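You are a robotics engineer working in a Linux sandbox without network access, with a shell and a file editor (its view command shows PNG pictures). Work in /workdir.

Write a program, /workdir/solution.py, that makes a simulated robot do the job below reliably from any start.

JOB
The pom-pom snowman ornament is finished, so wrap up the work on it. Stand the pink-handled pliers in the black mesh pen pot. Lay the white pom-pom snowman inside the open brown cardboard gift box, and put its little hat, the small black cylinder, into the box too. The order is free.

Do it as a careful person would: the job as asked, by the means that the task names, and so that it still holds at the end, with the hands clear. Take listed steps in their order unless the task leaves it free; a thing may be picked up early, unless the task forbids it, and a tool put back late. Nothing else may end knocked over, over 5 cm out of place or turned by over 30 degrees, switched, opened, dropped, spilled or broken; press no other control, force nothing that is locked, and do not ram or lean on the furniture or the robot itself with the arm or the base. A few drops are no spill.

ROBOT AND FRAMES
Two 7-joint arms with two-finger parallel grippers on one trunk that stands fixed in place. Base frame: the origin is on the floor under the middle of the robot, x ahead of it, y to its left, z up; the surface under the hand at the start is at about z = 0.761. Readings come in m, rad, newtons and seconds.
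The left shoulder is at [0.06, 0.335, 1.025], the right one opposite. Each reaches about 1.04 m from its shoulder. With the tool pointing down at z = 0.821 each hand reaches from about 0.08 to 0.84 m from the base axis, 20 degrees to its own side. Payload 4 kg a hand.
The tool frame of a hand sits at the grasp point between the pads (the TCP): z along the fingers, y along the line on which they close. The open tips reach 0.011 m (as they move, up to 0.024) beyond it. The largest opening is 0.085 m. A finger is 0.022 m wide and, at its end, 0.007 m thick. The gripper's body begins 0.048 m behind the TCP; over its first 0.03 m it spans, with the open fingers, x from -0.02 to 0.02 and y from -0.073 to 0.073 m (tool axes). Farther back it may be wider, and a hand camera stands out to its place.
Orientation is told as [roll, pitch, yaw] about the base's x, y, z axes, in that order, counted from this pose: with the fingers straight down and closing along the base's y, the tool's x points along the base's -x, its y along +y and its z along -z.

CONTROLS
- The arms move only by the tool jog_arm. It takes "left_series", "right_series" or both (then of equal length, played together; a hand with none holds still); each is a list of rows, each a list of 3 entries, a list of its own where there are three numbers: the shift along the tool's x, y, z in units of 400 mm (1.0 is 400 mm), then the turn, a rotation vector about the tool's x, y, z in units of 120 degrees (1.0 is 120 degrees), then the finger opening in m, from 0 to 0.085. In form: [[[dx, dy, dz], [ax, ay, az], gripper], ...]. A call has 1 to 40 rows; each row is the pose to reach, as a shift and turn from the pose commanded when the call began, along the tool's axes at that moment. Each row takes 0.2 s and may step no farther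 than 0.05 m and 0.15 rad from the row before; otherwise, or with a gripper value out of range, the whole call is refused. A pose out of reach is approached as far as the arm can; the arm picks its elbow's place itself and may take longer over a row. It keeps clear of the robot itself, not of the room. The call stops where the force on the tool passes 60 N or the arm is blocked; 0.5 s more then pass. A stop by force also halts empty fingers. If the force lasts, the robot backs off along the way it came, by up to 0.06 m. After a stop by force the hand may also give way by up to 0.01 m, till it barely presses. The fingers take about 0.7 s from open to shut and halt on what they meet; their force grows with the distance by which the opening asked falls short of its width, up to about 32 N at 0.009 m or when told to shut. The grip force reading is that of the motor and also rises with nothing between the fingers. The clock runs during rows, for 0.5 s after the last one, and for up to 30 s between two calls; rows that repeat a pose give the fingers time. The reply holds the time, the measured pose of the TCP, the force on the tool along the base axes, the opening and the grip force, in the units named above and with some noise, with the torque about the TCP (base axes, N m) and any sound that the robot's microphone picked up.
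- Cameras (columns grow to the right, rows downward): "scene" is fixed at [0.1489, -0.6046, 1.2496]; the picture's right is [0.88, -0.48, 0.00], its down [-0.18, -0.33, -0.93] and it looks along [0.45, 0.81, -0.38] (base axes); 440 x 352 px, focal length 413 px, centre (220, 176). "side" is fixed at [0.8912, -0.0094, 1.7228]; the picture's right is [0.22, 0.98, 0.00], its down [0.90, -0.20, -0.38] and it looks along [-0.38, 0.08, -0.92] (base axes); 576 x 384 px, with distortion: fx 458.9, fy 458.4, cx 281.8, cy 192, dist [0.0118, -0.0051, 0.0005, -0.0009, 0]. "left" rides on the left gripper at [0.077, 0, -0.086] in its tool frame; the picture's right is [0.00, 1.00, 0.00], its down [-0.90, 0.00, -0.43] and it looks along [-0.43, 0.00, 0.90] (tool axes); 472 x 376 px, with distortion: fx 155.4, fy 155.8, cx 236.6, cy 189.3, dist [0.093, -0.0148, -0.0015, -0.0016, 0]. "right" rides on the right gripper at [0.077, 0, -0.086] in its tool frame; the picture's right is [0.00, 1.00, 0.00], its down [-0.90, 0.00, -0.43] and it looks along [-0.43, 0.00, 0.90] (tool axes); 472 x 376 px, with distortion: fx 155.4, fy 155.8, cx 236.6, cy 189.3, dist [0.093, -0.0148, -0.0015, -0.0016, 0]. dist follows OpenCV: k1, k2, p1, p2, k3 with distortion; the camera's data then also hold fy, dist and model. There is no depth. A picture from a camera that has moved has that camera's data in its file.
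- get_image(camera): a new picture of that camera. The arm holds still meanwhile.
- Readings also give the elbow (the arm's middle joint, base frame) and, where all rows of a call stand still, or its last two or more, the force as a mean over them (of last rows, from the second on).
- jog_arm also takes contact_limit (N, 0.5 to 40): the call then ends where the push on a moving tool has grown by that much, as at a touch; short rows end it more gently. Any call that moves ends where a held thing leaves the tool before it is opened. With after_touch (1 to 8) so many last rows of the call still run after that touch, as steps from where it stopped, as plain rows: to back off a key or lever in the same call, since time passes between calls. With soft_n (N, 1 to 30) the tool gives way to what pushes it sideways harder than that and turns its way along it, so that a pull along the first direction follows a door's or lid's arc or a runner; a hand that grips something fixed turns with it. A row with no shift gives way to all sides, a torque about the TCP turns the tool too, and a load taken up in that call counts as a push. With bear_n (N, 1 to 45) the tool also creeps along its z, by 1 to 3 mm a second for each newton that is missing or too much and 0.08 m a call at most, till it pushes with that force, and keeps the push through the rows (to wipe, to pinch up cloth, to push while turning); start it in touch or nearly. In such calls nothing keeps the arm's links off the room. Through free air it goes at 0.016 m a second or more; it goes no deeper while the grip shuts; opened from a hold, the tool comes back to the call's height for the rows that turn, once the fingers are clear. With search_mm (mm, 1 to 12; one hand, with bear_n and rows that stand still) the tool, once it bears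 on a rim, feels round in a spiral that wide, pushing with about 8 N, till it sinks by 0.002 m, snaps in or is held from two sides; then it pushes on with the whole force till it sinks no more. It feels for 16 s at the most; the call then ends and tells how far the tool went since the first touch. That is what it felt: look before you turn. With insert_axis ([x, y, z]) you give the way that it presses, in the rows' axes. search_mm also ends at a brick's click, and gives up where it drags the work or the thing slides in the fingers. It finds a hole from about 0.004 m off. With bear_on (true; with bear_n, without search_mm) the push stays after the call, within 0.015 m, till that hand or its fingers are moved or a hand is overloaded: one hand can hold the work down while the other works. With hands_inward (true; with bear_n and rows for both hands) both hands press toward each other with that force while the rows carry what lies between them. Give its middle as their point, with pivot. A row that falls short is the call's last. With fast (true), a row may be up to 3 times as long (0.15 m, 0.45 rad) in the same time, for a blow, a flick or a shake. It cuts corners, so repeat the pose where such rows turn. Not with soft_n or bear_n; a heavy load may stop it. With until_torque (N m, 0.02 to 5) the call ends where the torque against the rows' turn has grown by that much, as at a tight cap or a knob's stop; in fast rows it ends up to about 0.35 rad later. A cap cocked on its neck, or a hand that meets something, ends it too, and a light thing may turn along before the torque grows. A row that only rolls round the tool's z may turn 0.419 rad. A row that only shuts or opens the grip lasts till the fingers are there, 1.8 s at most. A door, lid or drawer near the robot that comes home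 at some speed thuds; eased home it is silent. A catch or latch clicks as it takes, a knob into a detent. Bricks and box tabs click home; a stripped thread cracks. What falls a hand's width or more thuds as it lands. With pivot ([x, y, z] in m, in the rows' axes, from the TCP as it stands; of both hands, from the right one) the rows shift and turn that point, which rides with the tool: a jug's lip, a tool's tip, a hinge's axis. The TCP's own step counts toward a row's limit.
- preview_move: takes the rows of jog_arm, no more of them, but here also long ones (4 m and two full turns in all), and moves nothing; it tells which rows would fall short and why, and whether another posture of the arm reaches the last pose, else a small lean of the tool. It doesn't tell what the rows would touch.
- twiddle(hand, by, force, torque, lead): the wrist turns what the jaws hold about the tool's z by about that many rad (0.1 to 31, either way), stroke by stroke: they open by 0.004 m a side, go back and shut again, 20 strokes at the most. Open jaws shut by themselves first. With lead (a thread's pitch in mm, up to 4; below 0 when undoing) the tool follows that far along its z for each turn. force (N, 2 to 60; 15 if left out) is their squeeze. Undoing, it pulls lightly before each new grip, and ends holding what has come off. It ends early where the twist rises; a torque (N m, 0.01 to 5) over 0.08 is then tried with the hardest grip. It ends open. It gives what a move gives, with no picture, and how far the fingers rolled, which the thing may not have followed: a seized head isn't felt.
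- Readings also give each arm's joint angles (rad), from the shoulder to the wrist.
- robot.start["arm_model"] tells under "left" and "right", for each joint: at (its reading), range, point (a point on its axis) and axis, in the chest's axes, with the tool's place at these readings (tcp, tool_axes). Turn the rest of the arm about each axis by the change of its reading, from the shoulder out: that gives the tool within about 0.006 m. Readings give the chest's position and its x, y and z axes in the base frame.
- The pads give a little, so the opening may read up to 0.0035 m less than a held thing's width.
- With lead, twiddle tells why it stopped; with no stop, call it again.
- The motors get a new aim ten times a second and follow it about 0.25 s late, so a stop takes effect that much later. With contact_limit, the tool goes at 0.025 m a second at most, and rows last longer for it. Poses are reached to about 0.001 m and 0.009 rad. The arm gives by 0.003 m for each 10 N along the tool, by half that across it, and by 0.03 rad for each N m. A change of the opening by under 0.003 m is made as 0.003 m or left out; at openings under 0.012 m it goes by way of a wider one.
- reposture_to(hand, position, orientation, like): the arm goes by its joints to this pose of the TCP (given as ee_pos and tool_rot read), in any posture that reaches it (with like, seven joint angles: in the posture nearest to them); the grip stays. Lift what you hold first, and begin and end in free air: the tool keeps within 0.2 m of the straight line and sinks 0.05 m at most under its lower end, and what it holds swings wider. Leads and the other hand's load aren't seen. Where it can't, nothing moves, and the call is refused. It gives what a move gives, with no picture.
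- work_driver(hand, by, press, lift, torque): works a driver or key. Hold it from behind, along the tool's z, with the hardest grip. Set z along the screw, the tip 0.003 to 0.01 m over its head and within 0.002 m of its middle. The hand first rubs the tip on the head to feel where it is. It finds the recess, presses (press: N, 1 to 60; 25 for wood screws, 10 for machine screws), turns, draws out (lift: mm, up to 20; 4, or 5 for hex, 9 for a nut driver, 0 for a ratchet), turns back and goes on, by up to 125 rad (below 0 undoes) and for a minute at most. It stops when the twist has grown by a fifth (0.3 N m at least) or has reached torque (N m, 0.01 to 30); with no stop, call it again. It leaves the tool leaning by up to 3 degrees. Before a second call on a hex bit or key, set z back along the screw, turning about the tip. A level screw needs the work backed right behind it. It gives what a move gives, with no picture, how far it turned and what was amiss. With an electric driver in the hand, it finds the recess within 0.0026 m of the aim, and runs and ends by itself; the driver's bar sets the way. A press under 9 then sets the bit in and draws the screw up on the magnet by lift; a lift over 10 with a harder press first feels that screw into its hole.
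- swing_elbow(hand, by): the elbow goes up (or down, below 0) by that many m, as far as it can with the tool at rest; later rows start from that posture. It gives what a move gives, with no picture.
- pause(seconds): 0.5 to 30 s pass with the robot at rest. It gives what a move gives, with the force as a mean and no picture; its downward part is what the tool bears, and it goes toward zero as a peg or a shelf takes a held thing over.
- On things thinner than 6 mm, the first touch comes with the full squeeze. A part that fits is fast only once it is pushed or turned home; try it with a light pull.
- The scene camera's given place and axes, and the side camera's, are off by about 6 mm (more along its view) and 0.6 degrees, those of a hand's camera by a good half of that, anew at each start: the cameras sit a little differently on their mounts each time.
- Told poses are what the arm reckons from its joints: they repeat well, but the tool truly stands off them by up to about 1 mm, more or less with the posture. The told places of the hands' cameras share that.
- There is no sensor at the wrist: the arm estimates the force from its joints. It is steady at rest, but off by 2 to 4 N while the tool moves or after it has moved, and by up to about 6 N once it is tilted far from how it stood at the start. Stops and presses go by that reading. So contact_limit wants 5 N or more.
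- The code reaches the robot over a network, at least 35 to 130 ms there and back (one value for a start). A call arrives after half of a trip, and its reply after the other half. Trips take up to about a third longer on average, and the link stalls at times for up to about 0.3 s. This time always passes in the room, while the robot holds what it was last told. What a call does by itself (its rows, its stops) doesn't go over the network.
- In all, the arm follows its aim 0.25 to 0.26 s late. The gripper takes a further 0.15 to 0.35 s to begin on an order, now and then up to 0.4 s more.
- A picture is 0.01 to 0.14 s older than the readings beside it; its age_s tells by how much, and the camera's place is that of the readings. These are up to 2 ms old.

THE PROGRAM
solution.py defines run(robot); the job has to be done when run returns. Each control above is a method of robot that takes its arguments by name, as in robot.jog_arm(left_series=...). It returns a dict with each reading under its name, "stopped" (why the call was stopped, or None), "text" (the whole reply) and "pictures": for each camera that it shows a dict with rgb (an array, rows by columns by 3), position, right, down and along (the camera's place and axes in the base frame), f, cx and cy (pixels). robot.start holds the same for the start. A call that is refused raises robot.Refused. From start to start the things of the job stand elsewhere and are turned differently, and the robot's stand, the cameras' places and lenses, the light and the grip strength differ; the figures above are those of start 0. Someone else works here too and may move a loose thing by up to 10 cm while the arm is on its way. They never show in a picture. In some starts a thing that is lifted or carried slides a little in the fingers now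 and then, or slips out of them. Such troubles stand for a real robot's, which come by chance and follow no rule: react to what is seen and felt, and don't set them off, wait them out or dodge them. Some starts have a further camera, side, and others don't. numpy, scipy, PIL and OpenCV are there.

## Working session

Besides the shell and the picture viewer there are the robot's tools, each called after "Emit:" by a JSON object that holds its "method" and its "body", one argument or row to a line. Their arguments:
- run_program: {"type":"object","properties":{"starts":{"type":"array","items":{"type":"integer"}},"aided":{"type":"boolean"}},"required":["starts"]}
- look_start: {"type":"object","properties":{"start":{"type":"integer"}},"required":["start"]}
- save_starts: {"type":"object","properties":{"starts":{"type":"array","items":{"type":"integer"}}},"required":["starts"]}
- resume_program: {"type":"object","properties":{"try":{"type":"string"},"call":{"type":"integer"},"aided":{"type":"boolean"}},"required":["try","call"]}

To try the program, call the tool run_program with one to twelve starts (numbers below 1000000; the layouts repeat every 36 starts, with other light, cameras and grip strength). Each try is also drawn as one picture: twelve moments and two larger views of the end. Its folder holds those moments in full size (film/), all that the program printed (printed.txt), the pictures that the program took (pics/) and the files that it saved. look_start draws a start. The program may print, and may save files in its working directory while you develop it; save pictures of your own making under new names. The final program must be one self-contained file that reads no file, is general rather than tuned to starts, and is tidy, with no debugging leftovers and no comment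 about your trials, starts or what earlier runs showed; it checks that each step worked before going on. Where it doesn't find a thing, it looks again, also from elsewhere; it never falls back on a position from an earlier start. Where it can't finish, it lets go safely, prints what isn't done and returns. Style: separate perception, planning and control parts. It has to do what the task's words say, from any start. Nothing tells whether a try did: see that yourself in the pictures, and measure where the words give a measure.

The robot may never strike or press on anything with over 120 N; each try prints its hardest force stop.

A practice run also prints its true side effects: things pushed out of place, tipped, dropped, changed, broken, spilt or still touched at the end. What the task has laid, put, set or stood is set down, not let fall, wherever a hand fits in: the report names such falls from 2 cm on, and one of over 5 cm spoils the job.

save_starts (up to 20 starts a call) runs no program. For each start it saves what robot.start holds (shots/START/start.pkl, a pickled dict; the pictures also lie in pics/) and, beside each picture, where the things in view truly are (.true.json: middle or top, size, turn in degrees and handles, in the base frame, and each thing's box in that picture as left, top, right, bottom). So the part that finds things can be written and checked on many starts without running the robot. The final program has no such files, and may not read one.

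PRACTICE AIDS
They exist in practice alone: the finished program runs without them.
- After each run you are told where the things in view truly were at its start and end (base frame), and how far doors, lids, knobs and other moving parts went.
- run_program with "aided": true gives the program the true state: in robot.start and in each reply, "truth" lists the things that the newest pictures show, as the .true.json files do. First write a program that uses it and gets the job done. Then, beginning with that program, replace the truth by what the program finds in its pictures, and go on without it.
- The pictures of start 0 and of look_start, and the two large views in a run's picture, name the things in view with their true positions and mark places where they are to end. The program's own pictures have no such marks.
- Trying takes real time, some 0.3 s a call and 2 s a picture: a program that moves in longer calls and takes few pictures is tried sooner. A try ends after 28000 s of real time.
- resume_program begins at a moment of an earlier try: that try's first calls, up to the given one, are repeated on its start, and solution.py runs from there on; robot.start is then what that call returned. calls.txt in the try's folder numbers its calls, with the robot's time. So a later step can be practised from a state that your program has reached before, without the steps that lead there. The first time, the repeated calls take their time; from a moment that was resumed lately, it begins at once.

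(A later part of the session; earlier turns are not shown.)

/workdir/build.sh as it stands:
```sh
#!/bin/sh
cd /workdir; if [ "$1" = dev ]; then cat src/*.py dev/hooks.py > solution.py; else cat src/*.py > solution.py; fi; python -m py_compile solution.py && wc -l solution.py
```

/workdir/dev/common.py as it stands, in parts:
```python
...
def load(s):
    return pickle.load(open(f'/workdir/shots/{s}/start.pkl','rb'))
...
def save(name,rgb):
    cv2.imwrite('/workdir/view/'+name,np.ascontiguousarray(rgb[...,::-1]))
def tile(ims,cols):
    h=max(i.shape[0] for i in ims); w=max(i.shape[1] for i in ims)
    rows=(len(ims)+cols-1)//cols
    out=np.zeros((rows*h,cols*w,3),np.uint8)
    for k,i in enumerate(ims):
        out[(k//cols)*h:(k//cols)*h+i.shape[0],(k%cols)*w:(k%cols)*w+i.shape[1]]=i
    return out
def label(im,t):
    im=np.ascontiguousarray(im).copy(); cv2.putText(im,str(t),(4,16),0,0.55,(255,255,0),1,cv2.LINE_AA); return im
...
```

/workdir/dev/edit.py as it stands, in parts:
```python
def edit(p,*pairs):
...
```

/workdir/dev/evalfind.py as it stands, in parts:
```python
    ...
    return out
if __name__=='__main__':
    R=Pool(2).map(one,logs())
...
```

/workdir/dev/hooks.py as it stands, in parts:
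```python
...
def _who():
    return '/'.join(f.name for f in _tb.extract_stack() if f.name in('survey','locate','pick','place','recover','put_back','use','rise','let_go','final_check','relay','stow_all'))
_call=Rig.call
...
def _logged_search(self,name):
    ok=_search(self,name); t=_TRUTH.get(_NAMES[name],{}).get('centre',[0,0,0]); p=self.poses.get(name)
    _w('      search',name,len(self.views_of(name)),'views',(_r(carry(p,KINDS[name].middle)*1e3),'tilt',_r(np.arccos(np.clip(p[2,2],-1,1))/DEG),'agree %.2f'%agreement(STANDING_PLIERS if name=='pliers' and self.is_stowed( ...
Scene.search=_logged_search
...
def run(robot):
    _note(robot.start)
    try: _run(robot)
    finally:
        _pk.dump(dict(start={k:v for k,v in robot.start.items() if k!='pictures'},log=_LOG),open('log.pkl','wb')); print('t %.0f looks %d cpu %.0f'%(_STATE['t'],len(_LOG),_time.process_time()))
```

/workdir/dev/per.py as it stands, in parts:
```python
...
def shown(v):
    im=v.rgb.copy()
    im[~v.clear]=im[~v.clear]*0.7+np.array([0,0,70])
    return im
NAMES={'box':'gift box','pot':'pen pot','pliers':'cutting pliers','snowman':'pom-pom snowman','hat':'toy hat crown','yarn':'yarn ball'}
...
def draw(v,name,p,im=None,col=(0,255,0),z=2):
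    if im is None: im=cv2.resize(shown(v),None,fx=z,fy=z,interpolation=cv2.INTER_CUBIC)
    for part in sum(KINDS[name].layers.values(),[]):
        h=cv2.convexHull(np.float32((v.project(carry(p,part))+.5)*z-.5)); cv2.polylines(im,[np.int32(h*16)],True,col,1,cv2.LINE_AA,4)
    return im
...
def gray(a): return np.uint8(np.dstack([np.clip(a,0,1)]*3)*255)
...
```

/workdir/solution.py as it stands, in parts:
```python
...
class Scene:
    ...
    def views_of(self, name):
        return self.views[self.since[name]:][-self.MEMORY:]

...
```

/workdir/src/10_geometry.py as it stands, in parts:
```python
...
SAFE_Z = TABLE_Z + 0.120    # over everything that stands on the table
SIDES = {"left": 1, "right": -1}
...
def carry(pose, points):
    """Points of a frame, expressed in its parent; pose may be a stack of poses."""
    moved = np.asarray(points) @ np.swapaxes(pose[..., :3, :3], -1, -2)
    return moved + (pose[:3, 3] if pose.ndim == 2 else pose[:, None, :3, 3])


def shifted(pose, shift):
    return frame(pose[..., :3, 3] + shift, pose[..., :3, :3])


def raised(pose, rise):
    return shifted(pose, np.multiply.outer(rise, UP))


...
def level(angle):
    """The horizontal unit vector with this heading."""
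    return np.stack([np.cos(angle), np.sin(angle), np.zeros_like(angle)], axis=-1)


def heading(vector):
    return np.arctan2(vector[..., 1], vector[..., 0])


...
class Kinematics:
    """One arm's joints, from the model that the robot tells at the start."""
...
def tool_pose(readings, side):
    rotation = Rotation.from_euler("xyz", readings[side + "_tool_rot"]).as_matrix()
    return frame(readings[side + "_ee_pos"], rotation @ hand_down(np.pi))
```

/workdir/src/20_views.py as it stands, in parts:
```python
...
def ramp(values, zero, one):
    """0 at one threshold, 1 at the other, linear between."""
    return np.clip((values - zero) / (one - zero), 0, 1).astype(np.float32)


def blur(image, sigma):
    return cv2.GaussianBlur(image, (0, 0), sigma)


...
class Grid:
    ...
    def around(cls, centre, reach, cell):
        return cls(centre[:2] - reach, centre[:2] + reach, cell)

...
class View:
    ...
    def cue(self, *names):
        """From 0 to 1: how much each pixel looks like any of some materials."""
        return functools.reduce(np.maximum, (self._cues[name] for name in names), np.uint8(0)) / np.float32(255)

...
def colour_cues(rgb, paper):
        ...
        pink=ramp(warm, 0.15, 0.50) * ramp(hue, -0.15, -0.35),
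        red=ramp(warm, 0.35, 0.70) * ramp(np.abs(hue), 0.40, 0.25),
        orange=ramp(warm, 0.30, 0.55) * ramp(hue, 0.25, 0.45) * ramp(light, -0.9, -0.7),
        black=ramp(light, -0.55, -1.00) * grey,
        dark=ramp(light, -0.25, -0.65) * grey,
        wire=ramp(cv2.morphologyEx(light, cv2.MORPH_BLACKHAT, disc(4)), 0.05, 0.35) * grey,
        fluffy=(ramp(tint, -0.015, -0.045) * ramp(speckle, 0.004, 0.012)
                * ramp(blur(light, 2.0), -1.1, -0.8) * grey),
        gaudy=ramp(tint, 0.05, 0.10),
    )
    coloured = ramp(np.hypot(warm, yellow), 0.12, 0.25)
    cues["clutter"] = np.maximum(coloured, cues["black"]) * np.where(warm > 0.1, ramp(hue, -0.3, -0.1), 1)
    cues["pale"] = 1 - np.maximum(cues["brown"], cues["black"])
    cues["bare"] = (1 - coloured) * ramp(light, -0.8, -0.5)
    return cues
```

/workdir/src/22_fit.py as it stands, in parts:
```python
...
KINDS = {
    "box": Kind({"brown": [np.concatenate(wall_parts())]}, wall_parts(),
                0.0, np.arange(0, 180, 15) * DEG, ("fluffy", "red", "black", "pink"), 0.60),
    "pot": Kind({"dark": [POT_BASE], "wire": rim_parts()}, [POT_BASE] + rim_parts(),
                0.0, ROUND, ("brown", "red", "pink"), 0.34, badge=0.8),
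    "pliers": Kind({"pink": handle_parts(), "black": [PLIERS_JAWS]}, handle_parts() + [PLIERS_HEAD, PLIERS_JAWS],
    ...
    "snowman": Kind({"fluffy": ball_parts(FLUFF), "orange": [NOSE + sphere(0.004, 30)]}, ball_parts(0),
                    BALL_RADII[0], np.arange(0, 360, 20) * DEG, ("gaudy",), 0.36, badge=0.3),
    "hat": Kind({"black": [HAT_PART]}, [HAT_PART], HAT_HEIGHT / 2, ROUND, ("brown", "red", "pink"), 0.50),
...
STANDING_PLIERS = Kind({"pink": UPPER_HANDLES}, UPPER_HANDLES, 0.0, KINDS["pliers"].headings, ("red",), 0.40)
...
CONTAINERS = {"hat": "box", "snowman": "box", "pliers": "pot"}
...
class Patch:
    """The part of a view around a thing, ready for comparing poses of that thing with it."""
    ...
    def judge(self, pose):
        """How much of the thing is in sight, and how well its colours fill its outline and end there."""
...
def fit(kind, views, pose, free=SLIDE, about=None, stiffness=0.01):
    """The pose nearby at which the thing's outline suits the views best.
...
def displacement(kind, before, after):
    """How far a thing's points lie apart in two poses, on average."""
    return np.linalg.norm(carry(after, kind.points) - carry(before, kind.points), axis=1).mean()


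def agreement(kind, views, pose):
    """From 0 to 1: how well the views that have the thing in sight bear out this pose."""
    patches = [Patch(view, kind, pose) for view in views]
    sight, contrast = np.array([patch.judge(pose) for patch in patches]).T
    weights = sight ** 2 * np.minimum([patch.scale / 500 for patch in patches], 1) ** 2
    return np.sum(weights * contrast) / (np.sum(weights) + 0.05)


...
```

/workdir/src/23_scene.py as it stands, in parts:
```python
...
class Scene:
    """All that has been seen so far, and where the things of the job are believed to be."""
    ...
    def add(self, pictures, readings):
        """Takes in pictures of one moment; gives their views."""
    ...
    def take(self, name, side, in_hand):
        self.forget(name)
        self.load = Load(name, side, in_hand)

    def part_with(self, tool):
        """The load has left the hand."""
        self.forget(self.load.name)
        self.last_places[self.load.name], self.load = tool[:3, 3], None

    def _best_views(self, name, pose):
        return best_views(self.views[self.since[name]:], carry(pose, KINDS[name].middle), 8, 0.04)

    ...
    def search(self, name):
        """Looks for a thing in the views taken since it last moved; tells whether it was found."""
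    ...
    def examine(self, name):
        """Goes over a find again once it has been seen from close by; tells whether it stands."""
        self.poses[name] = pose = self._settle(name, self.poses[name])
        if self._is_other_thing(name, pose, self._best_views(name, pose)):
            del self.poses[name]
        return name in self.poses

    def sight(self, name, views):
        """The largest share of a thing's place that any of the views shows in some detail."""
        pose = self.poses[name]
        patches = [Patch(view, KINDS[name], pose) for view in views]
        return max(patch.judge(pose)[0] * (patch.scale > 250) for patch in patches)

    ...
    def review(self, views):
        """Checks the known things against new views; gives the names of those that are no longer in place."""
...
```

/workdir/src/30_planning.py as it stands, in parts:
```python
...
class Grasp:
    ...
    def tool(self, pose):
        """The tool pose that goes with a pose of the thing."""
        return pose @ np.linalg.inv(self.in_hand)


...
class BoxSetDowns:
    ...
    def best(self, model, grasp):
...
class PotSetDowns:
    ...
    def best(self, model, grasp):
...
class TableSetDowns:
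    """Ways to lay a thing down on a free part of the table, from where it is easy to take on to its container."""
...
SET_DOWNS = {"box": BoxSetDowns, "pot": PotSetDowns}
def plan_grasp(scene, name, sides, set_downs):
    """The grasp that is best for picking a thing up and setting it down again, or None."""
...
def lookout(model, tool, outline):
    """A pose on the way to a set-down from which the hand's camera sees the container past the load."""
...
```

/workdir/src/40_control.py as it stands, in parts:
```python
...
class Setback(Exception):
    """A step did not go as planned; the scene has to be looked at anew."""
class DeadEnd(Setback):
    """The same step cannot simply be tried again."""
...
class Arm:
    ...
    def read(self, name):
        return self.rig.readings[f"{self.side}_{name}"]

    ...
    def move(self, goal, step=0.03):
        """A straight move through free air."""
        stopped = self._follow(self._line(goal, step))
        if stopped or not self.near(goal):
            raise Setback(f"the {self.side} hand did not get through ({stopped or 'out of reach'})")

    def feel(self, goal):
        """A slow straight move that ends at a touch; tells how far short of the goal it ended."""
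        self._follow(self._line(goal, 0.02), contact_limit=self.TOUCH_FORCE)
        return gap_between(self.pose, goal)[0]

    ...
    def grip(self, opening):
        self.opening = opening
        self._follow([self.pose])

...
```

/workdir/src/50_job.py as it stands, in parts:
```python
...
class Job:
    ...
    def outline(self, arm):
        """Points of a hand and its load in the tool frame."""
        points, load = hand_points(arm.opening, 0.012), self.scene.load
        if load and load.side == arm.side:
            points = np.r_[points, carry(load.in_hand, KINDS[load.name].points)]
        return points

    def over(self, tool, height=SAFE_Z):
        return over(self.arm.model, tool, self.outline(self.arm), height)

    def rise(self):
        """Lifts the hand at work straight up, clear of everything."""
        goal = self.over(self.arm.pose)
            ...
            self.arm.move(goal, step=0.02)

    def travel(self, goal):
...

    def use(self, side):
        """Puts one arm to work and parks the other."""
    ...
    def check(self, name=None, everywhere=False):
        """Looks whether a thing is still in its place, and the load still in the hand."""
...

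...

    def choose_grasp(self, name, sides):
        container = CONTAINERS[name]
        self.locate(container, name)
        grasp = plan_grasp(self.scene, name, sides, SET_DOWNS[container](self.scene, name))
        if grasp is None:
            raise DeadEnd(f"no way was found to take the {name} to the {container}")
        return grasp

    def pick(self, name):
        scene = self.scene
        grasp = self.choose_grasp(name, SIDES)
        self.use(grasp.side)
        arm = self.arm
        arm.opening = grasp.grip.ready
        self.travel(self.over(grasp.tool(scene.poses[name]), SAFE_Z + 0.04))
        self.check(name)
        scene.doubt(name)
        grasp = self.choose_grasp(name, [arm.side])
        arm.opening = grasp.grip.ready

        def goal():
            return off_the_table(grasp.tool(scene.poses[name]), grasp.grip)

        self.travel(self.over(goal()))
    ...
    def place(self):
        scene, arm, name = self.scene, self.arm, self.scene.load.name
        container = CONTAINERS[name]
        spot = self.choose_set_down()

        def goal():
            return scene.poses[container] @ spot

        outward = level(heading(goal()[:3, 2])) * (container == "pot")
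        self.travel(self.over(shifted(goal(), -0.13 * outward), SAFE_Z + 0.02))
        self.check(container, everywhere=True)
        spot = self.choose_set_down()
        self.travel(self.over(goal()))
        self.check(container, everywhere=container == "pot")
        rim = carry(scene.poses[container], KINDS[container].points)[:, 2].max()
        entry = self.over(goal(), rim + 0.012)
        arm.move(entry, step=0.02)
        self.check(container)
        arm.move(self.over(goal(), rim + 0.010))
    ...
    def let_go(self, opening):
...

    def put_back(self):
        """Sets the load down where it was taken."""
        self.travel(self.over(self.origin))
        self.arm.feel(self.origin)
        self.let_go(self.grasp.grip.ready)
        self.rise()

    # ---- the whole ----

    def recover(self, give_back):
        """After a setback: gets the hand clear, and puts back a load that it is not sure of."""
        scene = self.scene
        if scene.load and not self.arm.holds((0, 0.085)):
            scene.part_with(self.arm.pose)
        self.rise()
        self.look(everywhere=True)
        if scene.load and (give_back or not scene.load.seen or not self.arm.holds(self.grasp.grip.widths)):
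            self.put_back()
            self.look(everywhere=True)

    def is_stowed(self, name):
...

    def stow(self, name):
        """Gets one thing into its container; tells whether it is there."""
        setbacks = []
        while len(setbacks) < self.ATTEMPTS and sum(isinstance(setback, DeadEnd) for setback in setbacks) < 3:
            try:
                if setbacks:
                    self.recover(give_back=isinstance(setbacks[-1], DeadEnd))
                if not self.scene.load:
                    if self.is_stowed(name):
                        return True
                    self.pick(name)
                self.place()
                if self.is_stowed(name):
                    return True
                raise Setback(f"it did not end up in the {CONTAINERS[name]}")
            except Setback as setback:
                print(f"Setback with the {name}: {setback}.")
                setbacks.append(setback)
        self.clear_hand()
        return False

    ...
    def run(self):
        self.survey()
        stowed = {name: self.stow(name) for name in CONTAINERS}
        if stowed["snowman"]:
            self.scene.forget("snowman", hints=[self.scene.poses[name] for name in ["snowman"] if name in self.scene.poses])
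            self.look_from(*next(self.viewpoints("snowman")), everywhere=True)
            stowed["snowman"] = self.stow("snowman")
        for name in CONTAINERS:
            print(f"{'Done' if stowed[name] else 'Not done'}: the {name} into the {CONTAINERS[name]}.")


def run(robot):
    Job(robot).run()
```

```bash
cd /workdir && cat dev/edit.py dev/per.py dev/plantest.py dev/brief.py && python - <<'E'
import sys; sys.path.insert(0,'dev')
from edit import edit
edit('src/50_job.py',
(("    def choose_grasp(self, name, sides):","        arm.opening = grasp.grip.ready\n\n        def goal():"),
'''    def fetch(self, name):
        """Takes a thing in a way that suits its container; where there is none, it is moved to a better place."""
        scene, container = self.scene, CONTAINERS[name]
        for other in set(KINDS) - set(scene.poses):
            scene.search(other)
        set_downs = SET_DOWNS[container](scene, name)
        if grasp := plan_grasp(scene, name, SIDES, set_downs):
            return self.pick(name, grasp, set_downs)
        set_downs = TableSetDowns(scene, name)
        if grasp := plan_grasp(scene, name, SIDES, set_downs):
            self.pick(name, grasp, set_downs)
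            self.lay_down(set_downs.best(self.arm.model, self.grasp)[1])
            raise Setback("it lay badly and had to be moved first")
        raise DeadEnd(f"no way was found to take it to the {container}")

    def pick(self, name, grasp, set_downs):
        scene = self.scene
        self.use(grasp.side)
        arm = self.arm
        arm.opening = grasp.grip.ready
        self.travel(self.over(grasp.tool(scene.poses[name]), SAFE_Z + 0.04))
        self.check(name)
        if not scene.examine(name):
            raise Setback("what looked like it from afar is something else")
        grasp = plan_grasp(scene, name, [arm.side], set_downs)
        if grasp is None:
            raise Setback("seen from close by, the hand has no room to take it")
        arm.opening = grasp.grip.ready

        def goal():'''),
('''        outward = level(heading(goal()[:3, 2])) * (container == "pot")
        self.travel(self.over(shifted(goal(), -0.13 * outward), SAFE_Z + 0.02))
''','''        self.travel(lookout(arm.model, goal(), self.outline(arm)))
'''),
(("    def put_back(self):","    # ---- the whole ----"),
'''    def lay_down(self, tool):
        """Sets the load down on the table."""
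        self.travel(self.over(tool))
        self.arm.move(raised(tool, 0.05), step=0.02)
        self.arm.feel(tool)
        self.let_go(self.grasp.grip.ready)
        self.rise()

    # ---- the whole ----'''),
("            self.put_back()\n","            self.lay_down(self.origin)\n"),
("                    self.pick(name)\n","                    self.fetch(name)\n"),
(("        stowed = {name: self.stow(name) for name in CONTAINERS}","\n\ndef run(robot):"),
'''        stowed = [name for name in CONTAINERS if self.stow(name)]
        still_stowed = [name for name in stowed if self.stow(name)]
        for name, container in CONTAINERS.items():
            print(f"{'Done' if name in still_stowed else 'Not done'}: the {name} into the {container}.")


def run(robot):'''))
E
sed -n 105,270p src/50_job.py
```

```text
def edit(p,*pairs):
    p='/workdir/'+p; s=open(p).read()
    for a,b in pairs:
        if isinstance(a,tuple):
            i=s.index(a[0]); j=s.index(a[1],i) if a[1] else len(s); s=s[:i]+b+s[j:]
        else:
            assert a in s,(p,a); s=s.replace(a,b)
    open(p,'w').write(s)
import sys,glob,time,pickle
sys.path.insert(0,'/workdir/dev')
from common import save,tile,label
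import common
for f in sorted(glob.glob('/workdir/src/[0-3]*.py')): exec(compile(open(f).read(),f,'exec'))
np.set_printoptions(precision=1,suppress=True,linewidth=220)
_vi=View.__init__
def _vinit(s,name,p,*a):
    _vi(s,name,p,*a); K=np.array([[s.focal[0],0,s.centre[0]],[0,s.focal[1],s.centre[1]],[0,0,1]]); s.rgb=cv2.undistort(p['rgb'],K,np.array(p.get('dist',np.zeros(5)),float))
View.__init__=_vinit
def logs():
    return sorted(glob.glob('/workdir/runs/007_start1/log.pkl')+glob.glob('/workdir/runs/007_start18/log.pkl')+glob.glob('/workdir/runs/008*/log.pkl'))
def load_views(path):
    L=pickle.load(open(path,'rb')); st=L['start']
    models={s:Kinematics(st,s) for s in SIDES}
    cal=Calibration(st['pictures']); mounts=cal.mounts
    views=[]; tints={n:[] for n in st['pictures']}
    for n,p in st['pictures'].items():
        v=View(n,p,mounts,robot_parts(st,models,n),tints[n]); v.tag='start'; views.append(v)
    for e in L['log']:
        v=View(e['cam'],e['pic'],mounts,robot_parts(e['readings'],models,e['cam']),tints[e['cam']]); v.tag=e['tag']; v.truth=e['truth']; views.append(v)
    return views,cal,L['log'][-1]['truth']
def shown(v):
    im=v.rgb.copy()
    im[~v.clear]=im[~v.clear]*0.7+np.array([0,0,70])
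    return im
NAMES={'box':'gift box','pot':'pen pot','pliers':'cutting pliers','snowman':'pom-pom snowman','hat':'toy hat crown','yarn':'yarn ball'}
def true_pose(name,T):
    t=T[NAMES[name]]; c=np.array(t['centre']); k=KINDS[name]
    yaw=t.get('yaw',0)*DEG if name in('box','pliers') else 0
    if name=='snowman':
        yaw=(20 if abs(T['glue gun']['yaw']-48)<10 else -25)*DEG if 'glue gun' in T else 20*DEG
        c=c-0.018*level(yaw)
    if name=='pliers': c=c+0.078*level(yaw)+0.0098*level(yaw-np.pi/2)
    return frame([c[0],c[1],TABLE_Z+k.rest],turn(yaw*UP))
def err(name,p,T):
    t=true_pose(name,T); m=[-0.12,0,0] if name=='pliers' else [0,0,0]
    d=(carry(p,m)-carry(t,m))
    if name in('pliers','snowman','box'): d=d@t[:3,:3]
    a=wrap(heading(p[:3,0])-heading(t[:3,0]))
    if name=='box': a=wrap(2*a)/2
    return np.r_[d[:2]*1e3,a/DEG]
def draw(v,name,p,im=None,col=(0,255,0),z=2):
    if im is None: im=cv2.resize(shown(v),None,fx=z,fy=z,interpolation=cv2.INTER_CUBIC)
    for part in sum(KINDS[name].layers.values(),[]):
        h=cv2.convexHull(np.float32((v.project(carry(p,part))+.5)*z-.5)); cv2.polylines(im,[np.int32(h*16)],True,col,1,cv2.LINE_AA,4)
    return im
def crop(v,name,p,size=(240,200),z=2,im=None):
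    c=(v.project(carry(p,KINDS[name].middle))+.5)*z
    return cv2.getRectSubPix(draw(v,name,p,z=z) if im is None else im,size,np.clip(c,0,2000).tolist())
def load_scene(path,upto=None):
    L=pickle.load(open(path,'rb')); st=L['start']
    sc=Scene(st['pictures'],{s:Kinematics(st,s) for s in SIDES})
    for v in sc.add(st['pictures'],st): v.tag='start'
    for e in L['log']:
        if upto and not upto(e): break
        sc.add({e['cam']:e['pic']},e['readings'])[0].tag=e['tag']
    return sc,L['log'][-1]['truth'],L
def hmap(sc,grid,without):
    h,c,b=sc.heights(grid,without)
    im=cv2.applyColorMap(np.uint8(np.clip((h-TABLE_Z)/0.11,0,1)*255),cv2.COLORMAP_TURBO)[...,::-1].copy(); im[h==0]=255; im[(c>0)&(h==0)]=90
    return im[::-1,::-1]
class Run:
    def __init__(s,name,calibrate=6):
        L=pickle.load(open(f'/workdir/runs/{name}/log.pkl','rb')); s.name=name; s.log=L['log']; s.start=L['start']
        s.models={k:Kinematics(s.start,k) for k in SIDES}; s.sc=Scene(s.log[0]['pics'],s.models)
        for e in s.log[:calibrate]: s.sc.add(e['pics'],e['readings'])
    def views(s,i):
        e=s.log[i]; vs=[View(n,p,s.sc.calibration.mounts,robot_parts(e['readings'],s.models,n),s.sc.tints[n]) for n,p in e['pics'].items()]
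        return vs
    def pose(s,i,name):
        return next(e['poses'][name] for e in s.log[i::-1] if name in e['poses'])
def gray(a): return np.uint8(np.dstack([np.clip(a,0,1)]*3)*255)
def around(v,point,im,half=0.075,size=160):
    c=v.project(np.array(point)); r=half*v.scale(np.array(point)); k=size/2/r
    return cv2.warpAffine(im,np.array([[k,0,size/2-k*c[0]],[0,k,size/2-k*c[1]]]),(size,size),flags=cv2.INTER_CUBIC)
exec(open('/workdir/dev/per.py').read())
from multiprocessing import Pool
cv2.setNumThreads(1)
def tilt(t): return np.arccos(-t[2,2])/DEG
def one(s):
    st=common.load(s); T=common.truth(s); out=[]
    sc=Scene(st['pictures'],{k:Kinematics(st,k) for k in SIDES}); sc.add(st['pictures'],st)
    for n in KINDS:
        if NAMES[n] in T: sc.poses[n]=true_pose(n,T)
    for n in CONTAINERS:
        if n not in sc.poses or CONTAINERS[n] not in sc.poses: out.append(n[:3]+' unseen'); continue
        t=time.time(); sd=SET_DOWNS[CONTAINERS[n]](sc,n); g=plan_grasp(sc,n,list(SIDES),sd)
        if g is None: out.append(n[:3]+' NONE'); continue
        c,tool=sd.best(sc.models[g.side],g); pick=g.tool(sc.poses[n]); sc.poses[n]=tool@g.in_hand
        loc=np.linalg.inv(sc.poses[CONTAINERS[n]])@sc.poses[n]
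        out.append('%s %s%s %.1f+%.1f t%.0f/%.0f (%d,%d,%d) %.0fs'%(n[:3],g.side[0],'H'*(g.grip==HEAD_GRIP)+'F'*int(n=='pliers' and g.in_hand[0,0]>0),*g.info[:2],tilt(pick),tilt(tool),*(1e3*loc[:3,3]),time.time()-t))
    return '%2d '%s+' | '.join(out)
for r in Pool(2).imap(one,[int(a) for a in sys.argv[1:]] or range(36)): print(r,flush=True)
import sys,re,glob
for d in sorted(glob.glob('/workdir/runs/%s*'%sys.argv[1]),key=lambda d:int(d.split('start')[1])):
    L=open(d+'/calls.log').read().replace(', ',',').split('\n'); out=[]; mer={}; plans=[]; hold=[]
    for i,l in enumerate(L):
        m=re.search(r'load (\w+) seen (\w+) merit (\S+) slid (\d+)',l)
        if m:
            mer.setdefault(m[1],[]).append((float(m[3]),int(m[4])))
            if m[2]=='False' or int(m[4])>6: out.append(l.strip())
        elif 'UNCONF' in l or 'NOT FOUND' in l: out.append(re.search(r'look \d+',next(x for x in L[i::-1] if 'look' in x))[0]+' '+l.strip())
        elif 'stopped' in l or 'sound' in l or 'heard' in l or 'short' in l: out.append(re.sub(r'q \[.*?\] ','',l)[:190])
        elif l.strip().startswith('plan'): plans.append(re.sub(r"[(')]|tilt|plan | \S+s$",'',l.strip()))
        elif 'search' in l:
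            m=re.search(r"search (\w+) .*\(\[(.*?)\].*true \[(.*?)\]",l)
            e=max(abs(int(a)-int(b)) for a,b in zip(m[2].split(','),m[3].split(',')))
            if e>16 and not (m[1]=='pliers' and e<25): out.append(l.strip())
    print('==',d.split('/')[-1],' '.join('%s %.2f-%.2f s%d'%(k[:3],min(v)[0],max(v)[0],max(x[1] for x in v)) for k,v in mer.items()),'|',' ; '.join(plans[1::2]) if len(sys.argv)>2 else '')
    for o in out[:14]: print('   ',o)
    if len(out)>14: print('    ...',len(out))
    def locate(self, *names):
        """Makes sure that the poses of some things are known."""
        viewpoints = {name: self.viewpoints(name) for name in names}
        while missing := [name for name in names if name not in self.scene.poses and not self.scene.search(name)]:
            side, viewpoint = next(viewpoints[missing[0]], (None, None))
            if side is None:
                raise DeadEnd(f"the {missing[0]} was not found")
            self.look_from(side, viewpoint, everywhere=True)

    # ---- picking up ----

    def fetch(self, name):
        """Takes a thing in a way that suits its container; where there is none, it is moved to a better place."""
        scene, container = self.scene, CONTAINERS[name]
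        for other in set(KINDS) - set(scene.poses):
            scene.search(other)
        set_downs = SET_DOWNS[container](scene, name)
        if grasp := plan_grasp(scene, name, SIDES, set_downs):
            return self.pick(name, grasp, set_downs)
        set_downs = TableSetDowns(scene, name)
        if grasp := plan_grasp(scene, name, SIDES, set_downs):
            self.pick(name, grasp, set_downs)
            self.lay_down(set_downs.best(self.arm.model, self.grasp)[1])
            raise Setback("it lay badly and had to be moved first")
        raise DeadEnd(f"no way was found to take it to the {container}")

    def pick(self, name, grasp, set_downs):
        scene = self.scene
        self.use(grasp.side)
        arm = self.arm
        arm.opening = grasp.grip.ready
        self.travel(self.over(grasp.tool(scene.poses[name]), SAFE_Z + 0.04))
        self.check(name)
        if not scene.examine(name):
            raise Setback("what looked like it from afar is something else")
        grasp = plan_grasp(scene, name, [arm.side], set_downs)
        if grasp is None:
            raise Setback("seen from close by, the hand has no room to take it")
        arm.opening = grasp.grip.ready

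        def goal():        arm.opening = grasp.grip.ready

        def goal():
            return off_the_table(grasp.tool(scene.poses[name]), grasp.grip)

        self.travel(self.over(goal()))
        self.check(name)
        arm.move(raised(goal(), 0.06), step=0.02)
        self.check(name)
        arm.move(raised(goal(), 0.055))
        if arm.feel(goal()) > 0.005:
            raise Setback(f"the hand met something on its way down to the {name}")
        self.check(name)
        arm.grip(grasp.grip.shut)
        if not arm.holds(grasp.grip.widths):
            arm.grip(grasp.grip.ready)
            scene.forget(name)
            raise Setback(f"the fingers did not close on the {name}")
        self.grasp, self.origin = grasp, arm.pose
        scene.take(name, arm.side, grasp.in_hand)
        self.rise()
        self.check()

    # ---- setting down ----

    def choose_set_down(self):
        """The tool pose for letting go, in the container's frame."""
        load = self.scene.load
        container = CONTAINERS[load.name]
        self.locate(container)
        grasp = Grasp(load.side, self.grasp.grip, load.in_hand)
        tool = SET_DOWNS[container](self.scene, load.name).best(self.arm.model, grasp)[1]
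        if tool is None:
            raise DeadEnd(f"no way was found to put the {load.name} into the {container}")
        return np.linalg.inv(self.scene.poses[container]) @ tool

    def place(self):
        scene, arm, name = self.scene, self.arm, self.scene.load.name
        container = CONTAINERS[name]
        spot = self.choose_set_down()

        def goal():
            return scene.poses[container] @ spot

        self.travel(lookout(arm.model, goal(), self.outline(arm)))
        self.check(container, everywhere=True)
        spot = self.choose_set_down()
        self.travel(self.over(goal()))
        self.check(container, everywhere=container == "pot")
        rim = carry(scene.poses[container], KINDS[container].points)[:, 2].max()
        entry = self.over(goal(), rim + 0.012)
        arm.move(entry, step=0.02)
        self.check(container)
        arm.move(self.over(goal(), rim + 0.010))
        if arm.feel(self.over(goal(), rim - 0.025)) > 0.005:
            raise Setback(f"the {name} met the rim of the {container}")
        self.check(container, everywhere=container == "pot")
        if arm.feel(goal()) > 0.012:
            raise Setback(f"the {name} met something in the {container}")
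        self.check(container, everywhere=container == "pot")
        self.let_go(self.grasp.grip.release)
        if container == "pot":
            arm.move(arm.pose @ frame(-0.10 * UP), step=0.015)
        self.rise()
        self.look(everywhere=True)

    def let_go(self, opening):
        self.arm.grip(opening)
        self.scene.part_with(self.arm.pose)

    def lay_down(self, tool):
        """Sets the load down on the table."""
        self.travel(self.over(tool))
        self.arm.move(raised(tool, 0.05), step=0.02)
        self.arm.feel(tool)
        self.let_go(self.grasp.grip.ready)
        self.rise()

    # ---- the whole ----    # ---- the whole ----

    def recover(self, give_back):
        """After a setback: gets the hand clear, and puts back a load that it is not sure of."""
        scene = self.scene
        if scene.load and not self.arm.holds((0, 0.085)):
            scene.part_with(self.arm.pose)
        self.rise()
        self.look(everywhere=True)
        if scene.load and (give_back or not scene.load.seen or not self.arm.holds(self.grasp.grip.widths)):
            self.lay_down(self.origin)
            self.look(everywhere=True)

    def is_stowed(self, name):
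        self.locate(CONTAINERS[name], name)
        return self.scene.is_stowed(name)

    def stow(self, name):
        """Gets one thing into its container; tells whether it is there."""
        setbacks = []
        while len(setbacks) < self.ATTEMPTS and sum(isinstance(setback, DeadEnd) for setback in setbacks) < 3:
            try:
                if setbacks:
                    self.recover(give_back=isinstance(setbacks[-1], DeadEnd))
                if not self.scene.load:
                    if self.is_stowed(name):
                        return True
                    self.fetch(name)
                self.place()
                if self.is_stowed(name):
                    return True
                raise Setback(f"it did not end up in the {CONTAINERS[name]}")
            except Setback as setback:
                print(f"Setback with the {name}: {setback}.")
                setbacks.append(setback)
        self.clear_hand()
        return False

    def clear_hand(self):
        """Leaves the hand empty and clear of everything."""
        for _ in range(3):
            try:
                return self.recover(give_back=True)
            except Setback as setback:
                print(f"Setback while clearing the hand: {setback}.")

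    def run(self):
        self.survey()
```

```bash
cd /workdir && python - <<'E'
import sys; sys.path.insert(0,'dev')
from edit import edit
edit('src/50_job.py',
("        def goal():        arm.opening = grasp.grip.ready\n\n",""),
("    # ---- the whole ----    # ---- the whole ----","    # ---- the whole ----"))
s=open('src/50_job.py').read(); print(s[-700:])
edit('dev/hooks.py',
("len(self.views_of(name)),'views'","len(self.views)-self.since[name],'views'"),
("agreement(STANDING_PLIERS if name=='pliers' and self.is_stowed(name) else KINDS[name],self.views_of(name),p)","agreement(STANDING_PLIERS if name=='pliers' and self.is_stowed(name) else KINDS[name],self._best_views(name,p),p)"),
("'put_back','use','rise','let_go','final_check','relay','stow_all'","'lay_down','use','rise','let_go'"))
E
```

```text
      return False

    def clear_hand(self):
        """Leaves the hand empty and clear of everything."""
        for _ in range(3):
            try:
                return self.recover(give_back=True)
            except Setback as setback:
                print(f"Setback while clearing the hand: {setback}.")

    def run(self):
        self.survey()
        stowed = [name for name in CONTAINERS if self.stow(name)]
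        still_stowed = [name for name in stowed if self.stow(name)]
        for name, container in CONTAINERS.items():
            print(f"{'Done' if name in still_stowed else 'Not done'}: the {name} into the {container}.")


def run(robot):

def run(robot):
    Job(robot).run()
```

```bash
cd /workdir && python - <<'E'
import sys; sys.path.insert(0,'dev')
from edit import edit
edit('src/50_job.py',("def run(robot):\n\ndef run(robot):","def run(robot):"))
E
./build.sh dev && python -m pyflakes solution.py 2>/dev/null | head; python -c "import solution" ; rm -f calls.log; time python dev/plantest.py 0 13 18 33 34 5
```

```text
1797 solution.py
 0 hat r 0.1+4.1 t8/13 (11,21,17) 2s | sno r 0.7+5.1 t0/0 (-14,0,39) 4s | pli l 0.0+0.0 t0/84 (0,0,5) 1s
13 hat l 0.1+4.1 t8/13 (11,21,17) 1s | sno l 1.3+4.3 t13/5 (-1,-11,41) 5s | pli l 0.0+0.0 t0/84 (0,0,5) 1s
18 hat r 0.4+3.9 t16/17 (-12,-21,17) 2s | sno r 2.4+7.7 t13/3 (3,9,34) 3s | pli l 1.4+2.0 t14/98 (0,0,9) 0s
33 hat r 0.4+3.9 t16/17 (12,21,17) 2s | sno r 0.7+4.4 t0/0 (-14,0,39) 4s | pli rF 9.9+2.1 t28/56 (0,0,9) 1s
34 hat r 0.1+4.2 t8/16 (-16,-21,17) 2s | sno r 1.9+4.1 t13/3 (11,0,41) 4s | pli l 12.0+0.0 t14/98 (0,0,5) 0s
 5 hat r 0.8+3.9 t16/19 (-12,21,17) 2s | sno r 0.7+8.6 t0/0 (-14,0,39) 4s | pli r 1.2+0.5 t7/77 (0,0,5) 1s
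real	0m20.958s
user	0m38.502s
sys	0m1.082s
```

```bash
cd /workdir && cat > dev/replay.py <<'E'
# replays the looks of a run through the present perception
exec(open('/workdir/dev/per.py').read())
def replay(name,upto=999):
    L=pickle.load(open(f'/workdir/runs/{name}/log.pkl','rb')); st=L['start']; log=L['log']
    sc=Scene(log[0]['pics'],{k:Kinematics(st,k) for k in SIDES}); surveyed=False
    def say(n,T):
        t=np.array(T.get(NAMES[n],{}).get('centre',[0,0,0]))
        return '%s %s'%(n,('d%s%s'%(np.rint((carry(sc.poses[n],KINDS[n].middle)-t)*1e3),' stowed'*bool(sc.is_stowed(n))) if n in sc.poses else 'MISSING'))
    for i,e in enumerate(log[:upto]):
        t0=time.process_time()
        if e['load'] and not sc.load: sc.take(e['load']['name'],e['load']['side'],e['load']['in_hand'])
        left=None
        if sc.load and not e['load']: left=sc.load.name; sc.part_with(tool_pose(e['readings'],sc.load.side))
        if not surveyed and 'pick' in e['tag']:
            surveyed=True
            for n in KINDS: sc.search(n)
            print(name,i,[say(n,e['truth']) for n in KINDS])
        vs=sc.add(e['pics'],e['readings'])
        if i==0: sc.search('box'); continue
        for n in sc.review(vs): print('  ',i,e['tag'],'moved',say(n,e['truth']))
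        if surveyed:
            for n in KINDS:
                if n not in sc.poses and not(sc.load and sc.load.name==n): sc.search(n); print('  ',i,e['tag'],'search',say(n,e['truth']),'%.1fs'%(time.process_time()-t0))
    print('   end',[say(n,e['truth']) for n in KINDS],'cpu %.0f'%time.process_time())
    return sc,log
if __name__=='__main__':
    for n in sys.argv[1:]: replay(n)
E
ls runs; (python dev/replay.py 009_start0 010_start13 > /tmp/a.txt 2>&1 & python dev/replay.py 010_start14 010_start34 > /tmp/b.txt 2>&1; wait); cat /tmp/a.txt /tmp/b.txt
```

```text
003_start0
004_start0
005_start0
006_start24
007_start1
007_start13
007_start18
008_start13
008_start22
008_start33
008_start35
008_start40
008_start46
008_start50
008_start56
008_start62
008_start70
009_start0
010_start13
010_start14
010_start18
010_start33
010_start34
010_start5
009_start0 6 ['box d[-0.  2.  0.]', 'pot d[-0.  2.  0.]', 'pliers d[-5.  8.  0.]', 'snowman d[5. 2. 3.]', 'hat d[-0.  1.  0.]']
   16 place search hat d[2. 2. 0.] stowed 0.8s
   27 place search snowman d[-0. -1. -2.] stowed 0.4s
   33 locate search pliers d[-5.  8. -0.] 0.9s
   44 place search pliers d[ 1. 11. -4.] stowed 0.2s
   end ['box d[0. 2. 0.]', 'pot d[1. 2. 0.]', 'pliers d[ 1. 11. -4.] stowed', 'snowman d[-0. -1. -2.] stowed', 'hat d[2. 2. 0.] stowed'] cpu 15
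010_start13 3 ['box d[-2.  2.  0.]', 'pot d[-2.  2.  0.]', 'pliers d[ 6. 10.  0.]', 'snowman d[4. 2. 3.]', 'hat d[-0.  2.  0.]']
   6 pick moved hat MISSING
   6 pick search hat MISSING 0.4s
   7 recover moved snowman MISSING
   7 recover search snowman MISSING 4.0s
   7 recover search hat d[-2. -1.  0.] 4.2s
   8 pick search snowman MISSING 2.0s
   9 pick search snowman MISSING 2.3s
   10 pick search snowman MISSING 2.4s
   11 pick search snowman MISSING 2.4s
   12 pick search snowman MISSING 2.7s
   13 place search snowman d[3. 1. 3.] 1.5s
   18 place search hat d[-0. -0.  0.] stowed 0.3s
   29 place search snowman d[ 6. -3. -3.] stowed 0.4s
   41 place search pliers d[-9.  6. -5.] stowed 0.2s
   end ['box d[-2.  3.  0.]', 'pot d[-1.  2.  0.]', 'pliers d[-9.  6. -5.] stowed', 'snowman d[ 6. -3. -3.] stowed', 'hat d[-2.  9.  0.] stowed'] cpu 41
010_start14 5 ['box d[ 1. -2. -1.]', 'pot d[-1. -6.  0.]', 'pliers d[  4. -10.  -7.]', 'snowman d[6. 2. 3.]', 'hat d[2. 1. 0.]']
   15 place search hat d[ 0. -4. -1.] stowed 0.4s
   35 place search snowman d[-3. -1.  0.] stowed 0.4s
   61 place search pliers d[-2.  8. -5.] stowed 0.2s
   end ['box d[-1.  0. -1.]', 'pot d[-2. -0.  0.]', 'pliers d[-2.  8. -5.] stowed', 'snowman d[-6. -4. -1.] stowed', 'hat d[-4. -1.  0.] stowed'] cpu 18
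010_start34 5 ['box d[-0. -1.  0.]', 'pot d[ 0. -4.  0.]', 'pliers d[ 2.  8. -6.]', 'snowman d[6. 2. 3.]', 'hat d[2. 0. 0.]']
   15 place search hat d[1. 2. 0.] stowed 0.4s
   26 place search snowman d[ 2. -3. -6.] stowed 0.4s
   end ['box d[ 1. -1.  0.]', 'pot d[-1. -3.  0.]', 'pliers d[-3. 10. -6.]', 'snowman d[ 2. -3. -5.] stowed', 'hat d[-2. -1.  0.] stowed'] cpu 30
```

```bash
cd /workdir && cat > dev/t5.py <<'E'
import sys; sys.argv=sys.argv[:1]
exec(open('/workdir/dev/replay.py').read())
sc,log=replay('010_start13',7)
e=log[7]; vs=sc.add(e['pics'],e['readings']); p=sc.poses['snowman']; k=KINDS['snowman']
now=fit(k,vs,p)
print(sc.sight('snowman',vs),agreement(k,vs,p),agreement(k,vs,now),displacement(k,p,now))
ims=[]
for v in sc.views:
    pa=Patch(v,k,p); j=pa.judge(p); print(v.name,int(pa.scale),np.round(j,2).tolist())
    c=carry(p,k.middle)
    ims.append(np.vstack([label(around(v,c,draw(v,'snowman',p,z=1,im=shown(v))),'%s %.2f %.2f'%(v.name[:2],*j)),around(v,c,gray(v.cue('fluffy')))]))
save(tile(ims,7))
E
python dev/t5.py; sed -n 1,43p dev/common.py | grep -n "def "
```

```text
010_start13 3 ['box d[-2.  2.  0.]', 'pot d[-2.  2.  0.]', 'pliers d[ 6. 10.  0.]', 'snowman d[4. 2. 3.]', 'hat d[-0.  2.  0.]']
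   6 pick moved hat MISSING
   6 pick search hat MISSING 0.4s
   end ['box d[-2.  2.  0.]', 'pot d[-2.  2.  0.]', 'pliers d[ 5. 11.  0.]', 'snowman d[3. 2. 3.]', 'hat MISSING'] cpu 5
0.5609743621952779 0.10585337929824429 0.061835281198316785 0.007480852807970714
scene 410 [0.56, 0.0]
right 398 [0.72, 0.81]
left 347 [0.62, 0.65]
side 374 [0.69, 0.74]
left 507 [0.67, 0.67]
left 491 [0.0, 0.0]
scene 410 [0.56, 0.0]
side 374 [0.67, 0.72]
left 548 [0.54, 0.53]
left 644 [0.17, 0.59]
left 816 [0.1, 0.38]
left 1185 [0.11, 0.47]
left 642 [0.22, 0.53]
scene 410 [0.56, 0.0]
side 374 [0.16, 0.66]
2:def load(s):
4:def truth(s):
13:def save(name,rgb):
15:def tile(ims,cols):
22:def label(im,t):
24:def project(p,X):
31:def ortho(p,c,ex,ey,half,res,grid=0.01):Traceback (most recent call last):
  File "/workdir/dev/t5.py", line 12, in <module>
    save(tile(ims,7))
    ~~~~^^^^^^^^^^^^^
TypeError: save() missing 1 required positional argument: 'rgb'
```

```bash
cd /workdir && sed -i "s/save(tile(ims,7))/save('a',tile(ims,8))/" dev/t5.py && sed -n 13,14p dev/common.py && python dev/t5.py >/dev/null; ls view | head
```

```text
def save(name,rgb):
    cv2.imwrite('/workdir/view/'+name,np.ascontiguousarray(rgb[...,::-1]))
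a.png
room.png
scene0.png
scene1.png
scene2.png
side0.png
side1.png
side2.pngTraceback (most recent call last):
  File "/workdir/dev/t5.py", line 12, in <module>
    save('a',tile(ims,8))
    ~~~~^^^^^^^^^^^^^^^^^
  File "/workdir/dev/common.py", line 14, in save
    cv2.imwrite('/workdir/view/'+name,np.ascontiguousarray(rgb[...,::-1]))
    ~~~~~~~~~~~^^^^^^^^^^^^^^^^^^^^^^^^^^^^^^^^^^^^^^^^^^^^^^^^^^^^^^^^^^^
cv2.error: OpenCV(4.12.0) /io/opencv/modules/imgcodecs/src/loadsave.cpp:1051: error: (-2:Unspecified error) could not find a writer for the specified extension in function 'imwrite_'
```

View /workdir/view/a.png

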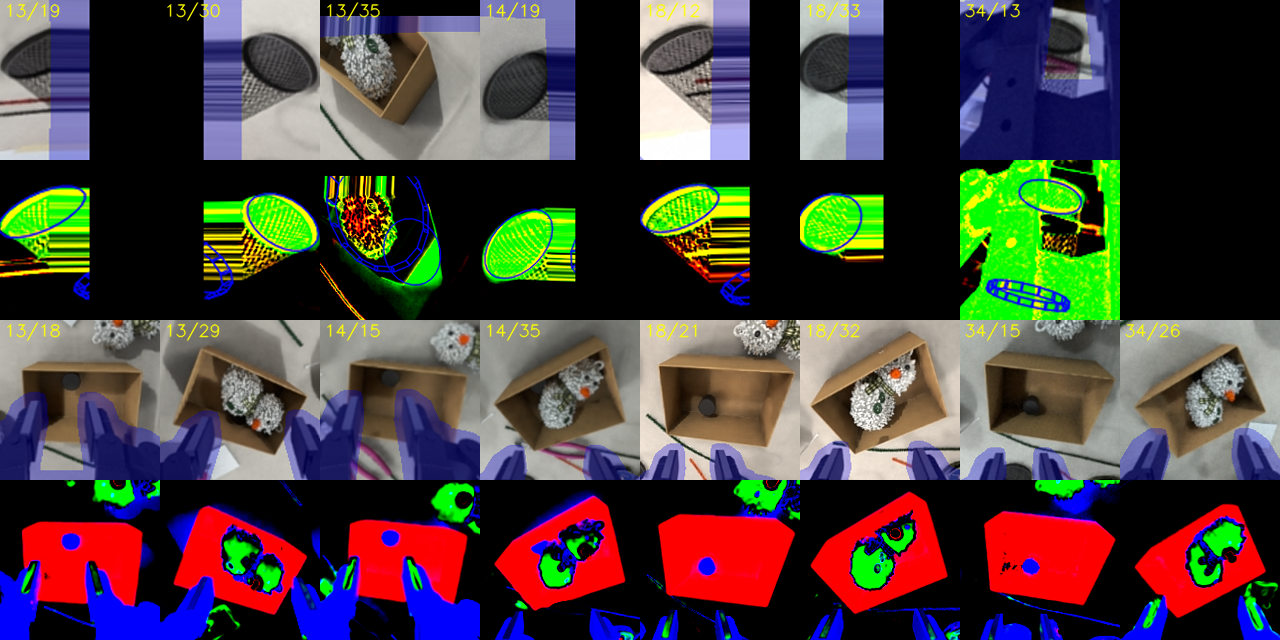

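```bash
cd /workdir && sed -i "s/save('a',/save('a.png',/" dev/t5.py && python dev/t5.py >/dev/null
```

```text
(no output)
```

View /workdir/view/a.png

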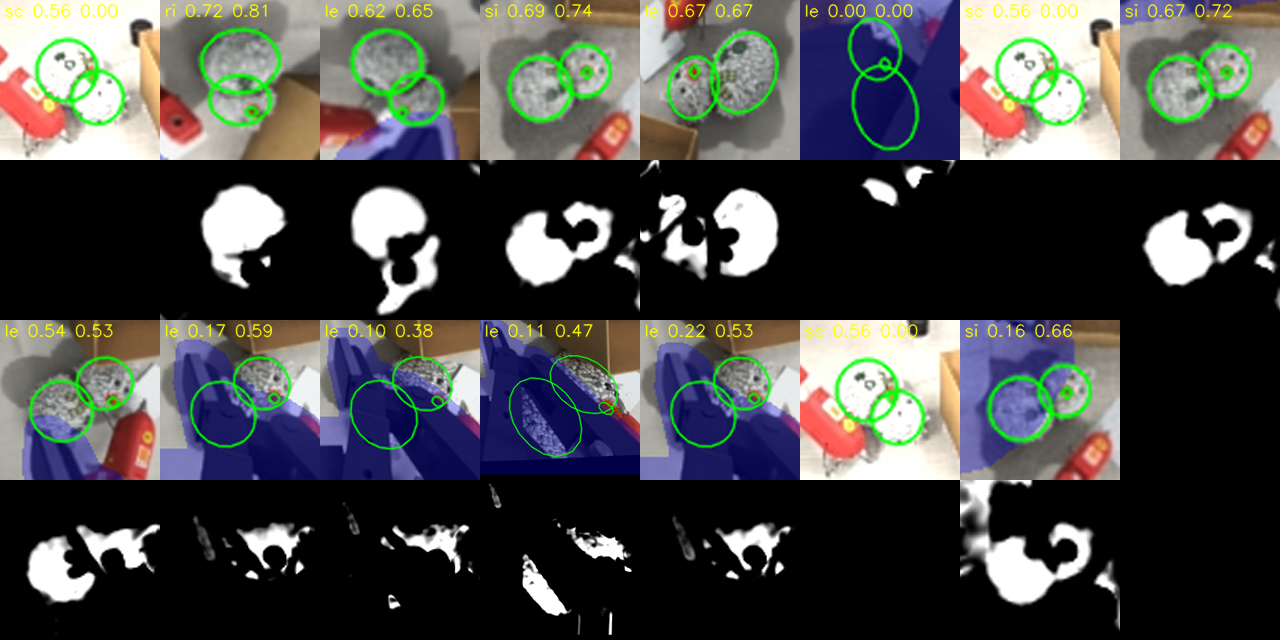

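```bash
cd /workdir && python - <<'E'
import sys; sys.path.insert(0,'dev')
from edit import edit
edit('src/20_views.py',("        gaudy=ramp(tint, 0.05, 0.10),\n","        gaudy=ramp(tint, 0.05, 0.10),\n        glare=ramp(blur(rgb.max(axis=2), 1.5), 225, 245),\n"))
edit('src/22_fit.py',('("gaudy",), 0.36','("gaudy", "glare"), 0.36'))
E
(python dev/replay.py 010_start18 > /tmp/a.txt 2>&1 & python dev/replay.py 010_start13 > /tmp/b.txt 2>&1; wait); cat /tmp/a.txt /tmp/b.txt | cut -c1-200 | head -50; ./build.sh dev
```

```text
010_start18 5 ['box d[ 0. -0. -1.]', 'pot d[ 1. -0.  0.]', 'pliers d[-5.  7.  0.]', 'snowman d[ 2. -2.  3.]', 'hat d[0. 1. 0.]']
   10 recover search hat d[1. 0. 0.] 1.1s
   21 place search hat d[ 3.  1. -1.] stowed 0.4s
   32 place search snowman d[  1.   5. -10.] stowed 0.4s
   39 recover search pliers MISSING 2.5s
   40 locate search pliers MISSING 2.5s
   41 locate search pliers MISSING 2.7s
   42 locate search pliers MISSING 3.0s
   43 locate search pliers MISSING 3.2s
   44 locate search pliers MISSING 3.3s
   45 locate search pliers MISSING 3.3s
   46 locate search pliers MISSING 3.3s
   47 locate search pliers MISSING 3.3s
   48 locate search pliers MISSING 3.4s
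   49 locate search pliers MISSING 3.4s
   50 locate search pliers MISSING 3.4s
   51 locate search pliers MISSING 3.3s
   52 locate search pliers MISSING 3.4s
   53 locate search pliers MISSING 3.4s
   54 locate search pliers MISSING 3.4s
   55 recover search pliers MISSING 3.3s
   56 locate search pliers MISSING 3.5s
   57 locate search pliers MISSING 3.5s
   58 locate search pliers MISSING 3.3s
   59 locate search pliers MISSING 3.4s
   60 locate search pliers MISSING 3.4s
   61 locate search pliers MISSING 3.3s
   62 locate search pliers MISSING 3.4s
   63 locate search pliers MISSING 3.3s
   64 locate search pliers MISSING 3.4s
   65 locate search pliers MISSING 3.4s
   66 locate search pliers MISSING 3.5s
   67 locate search pliers MISSING 3.4s
   68 locate search pliers MISSING 3.4s
   69 locate search pliers MISSING 3.4s
   70 locate search pliers MISSING 3.3s
   71 recover search pliers MISSING 3.3s
   72 locate search pliers MISSING 3.3s
   73 locate search pliers MISSING 3.3s
   74 locate search pliers MISSING 3.3s
   75 locate search pliers MISSING 3.3s
   76 locate search pliers MISSING 3.4s
   77 locate search pliers MISSING 3.3s
   78 locate search pliers MISSING 3.3s
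   79 locate search pliers MISSING 3.3s
   80 locate search pliers MISSING 3.3s
   81 locate search pliers MISSING 3.4s
   82 locate search pliers MISSING 3.4s
   83 locate search pliers MISSING 3.4s
   84 locate search pliers MISSING 3.5s
1798 solution.py
```

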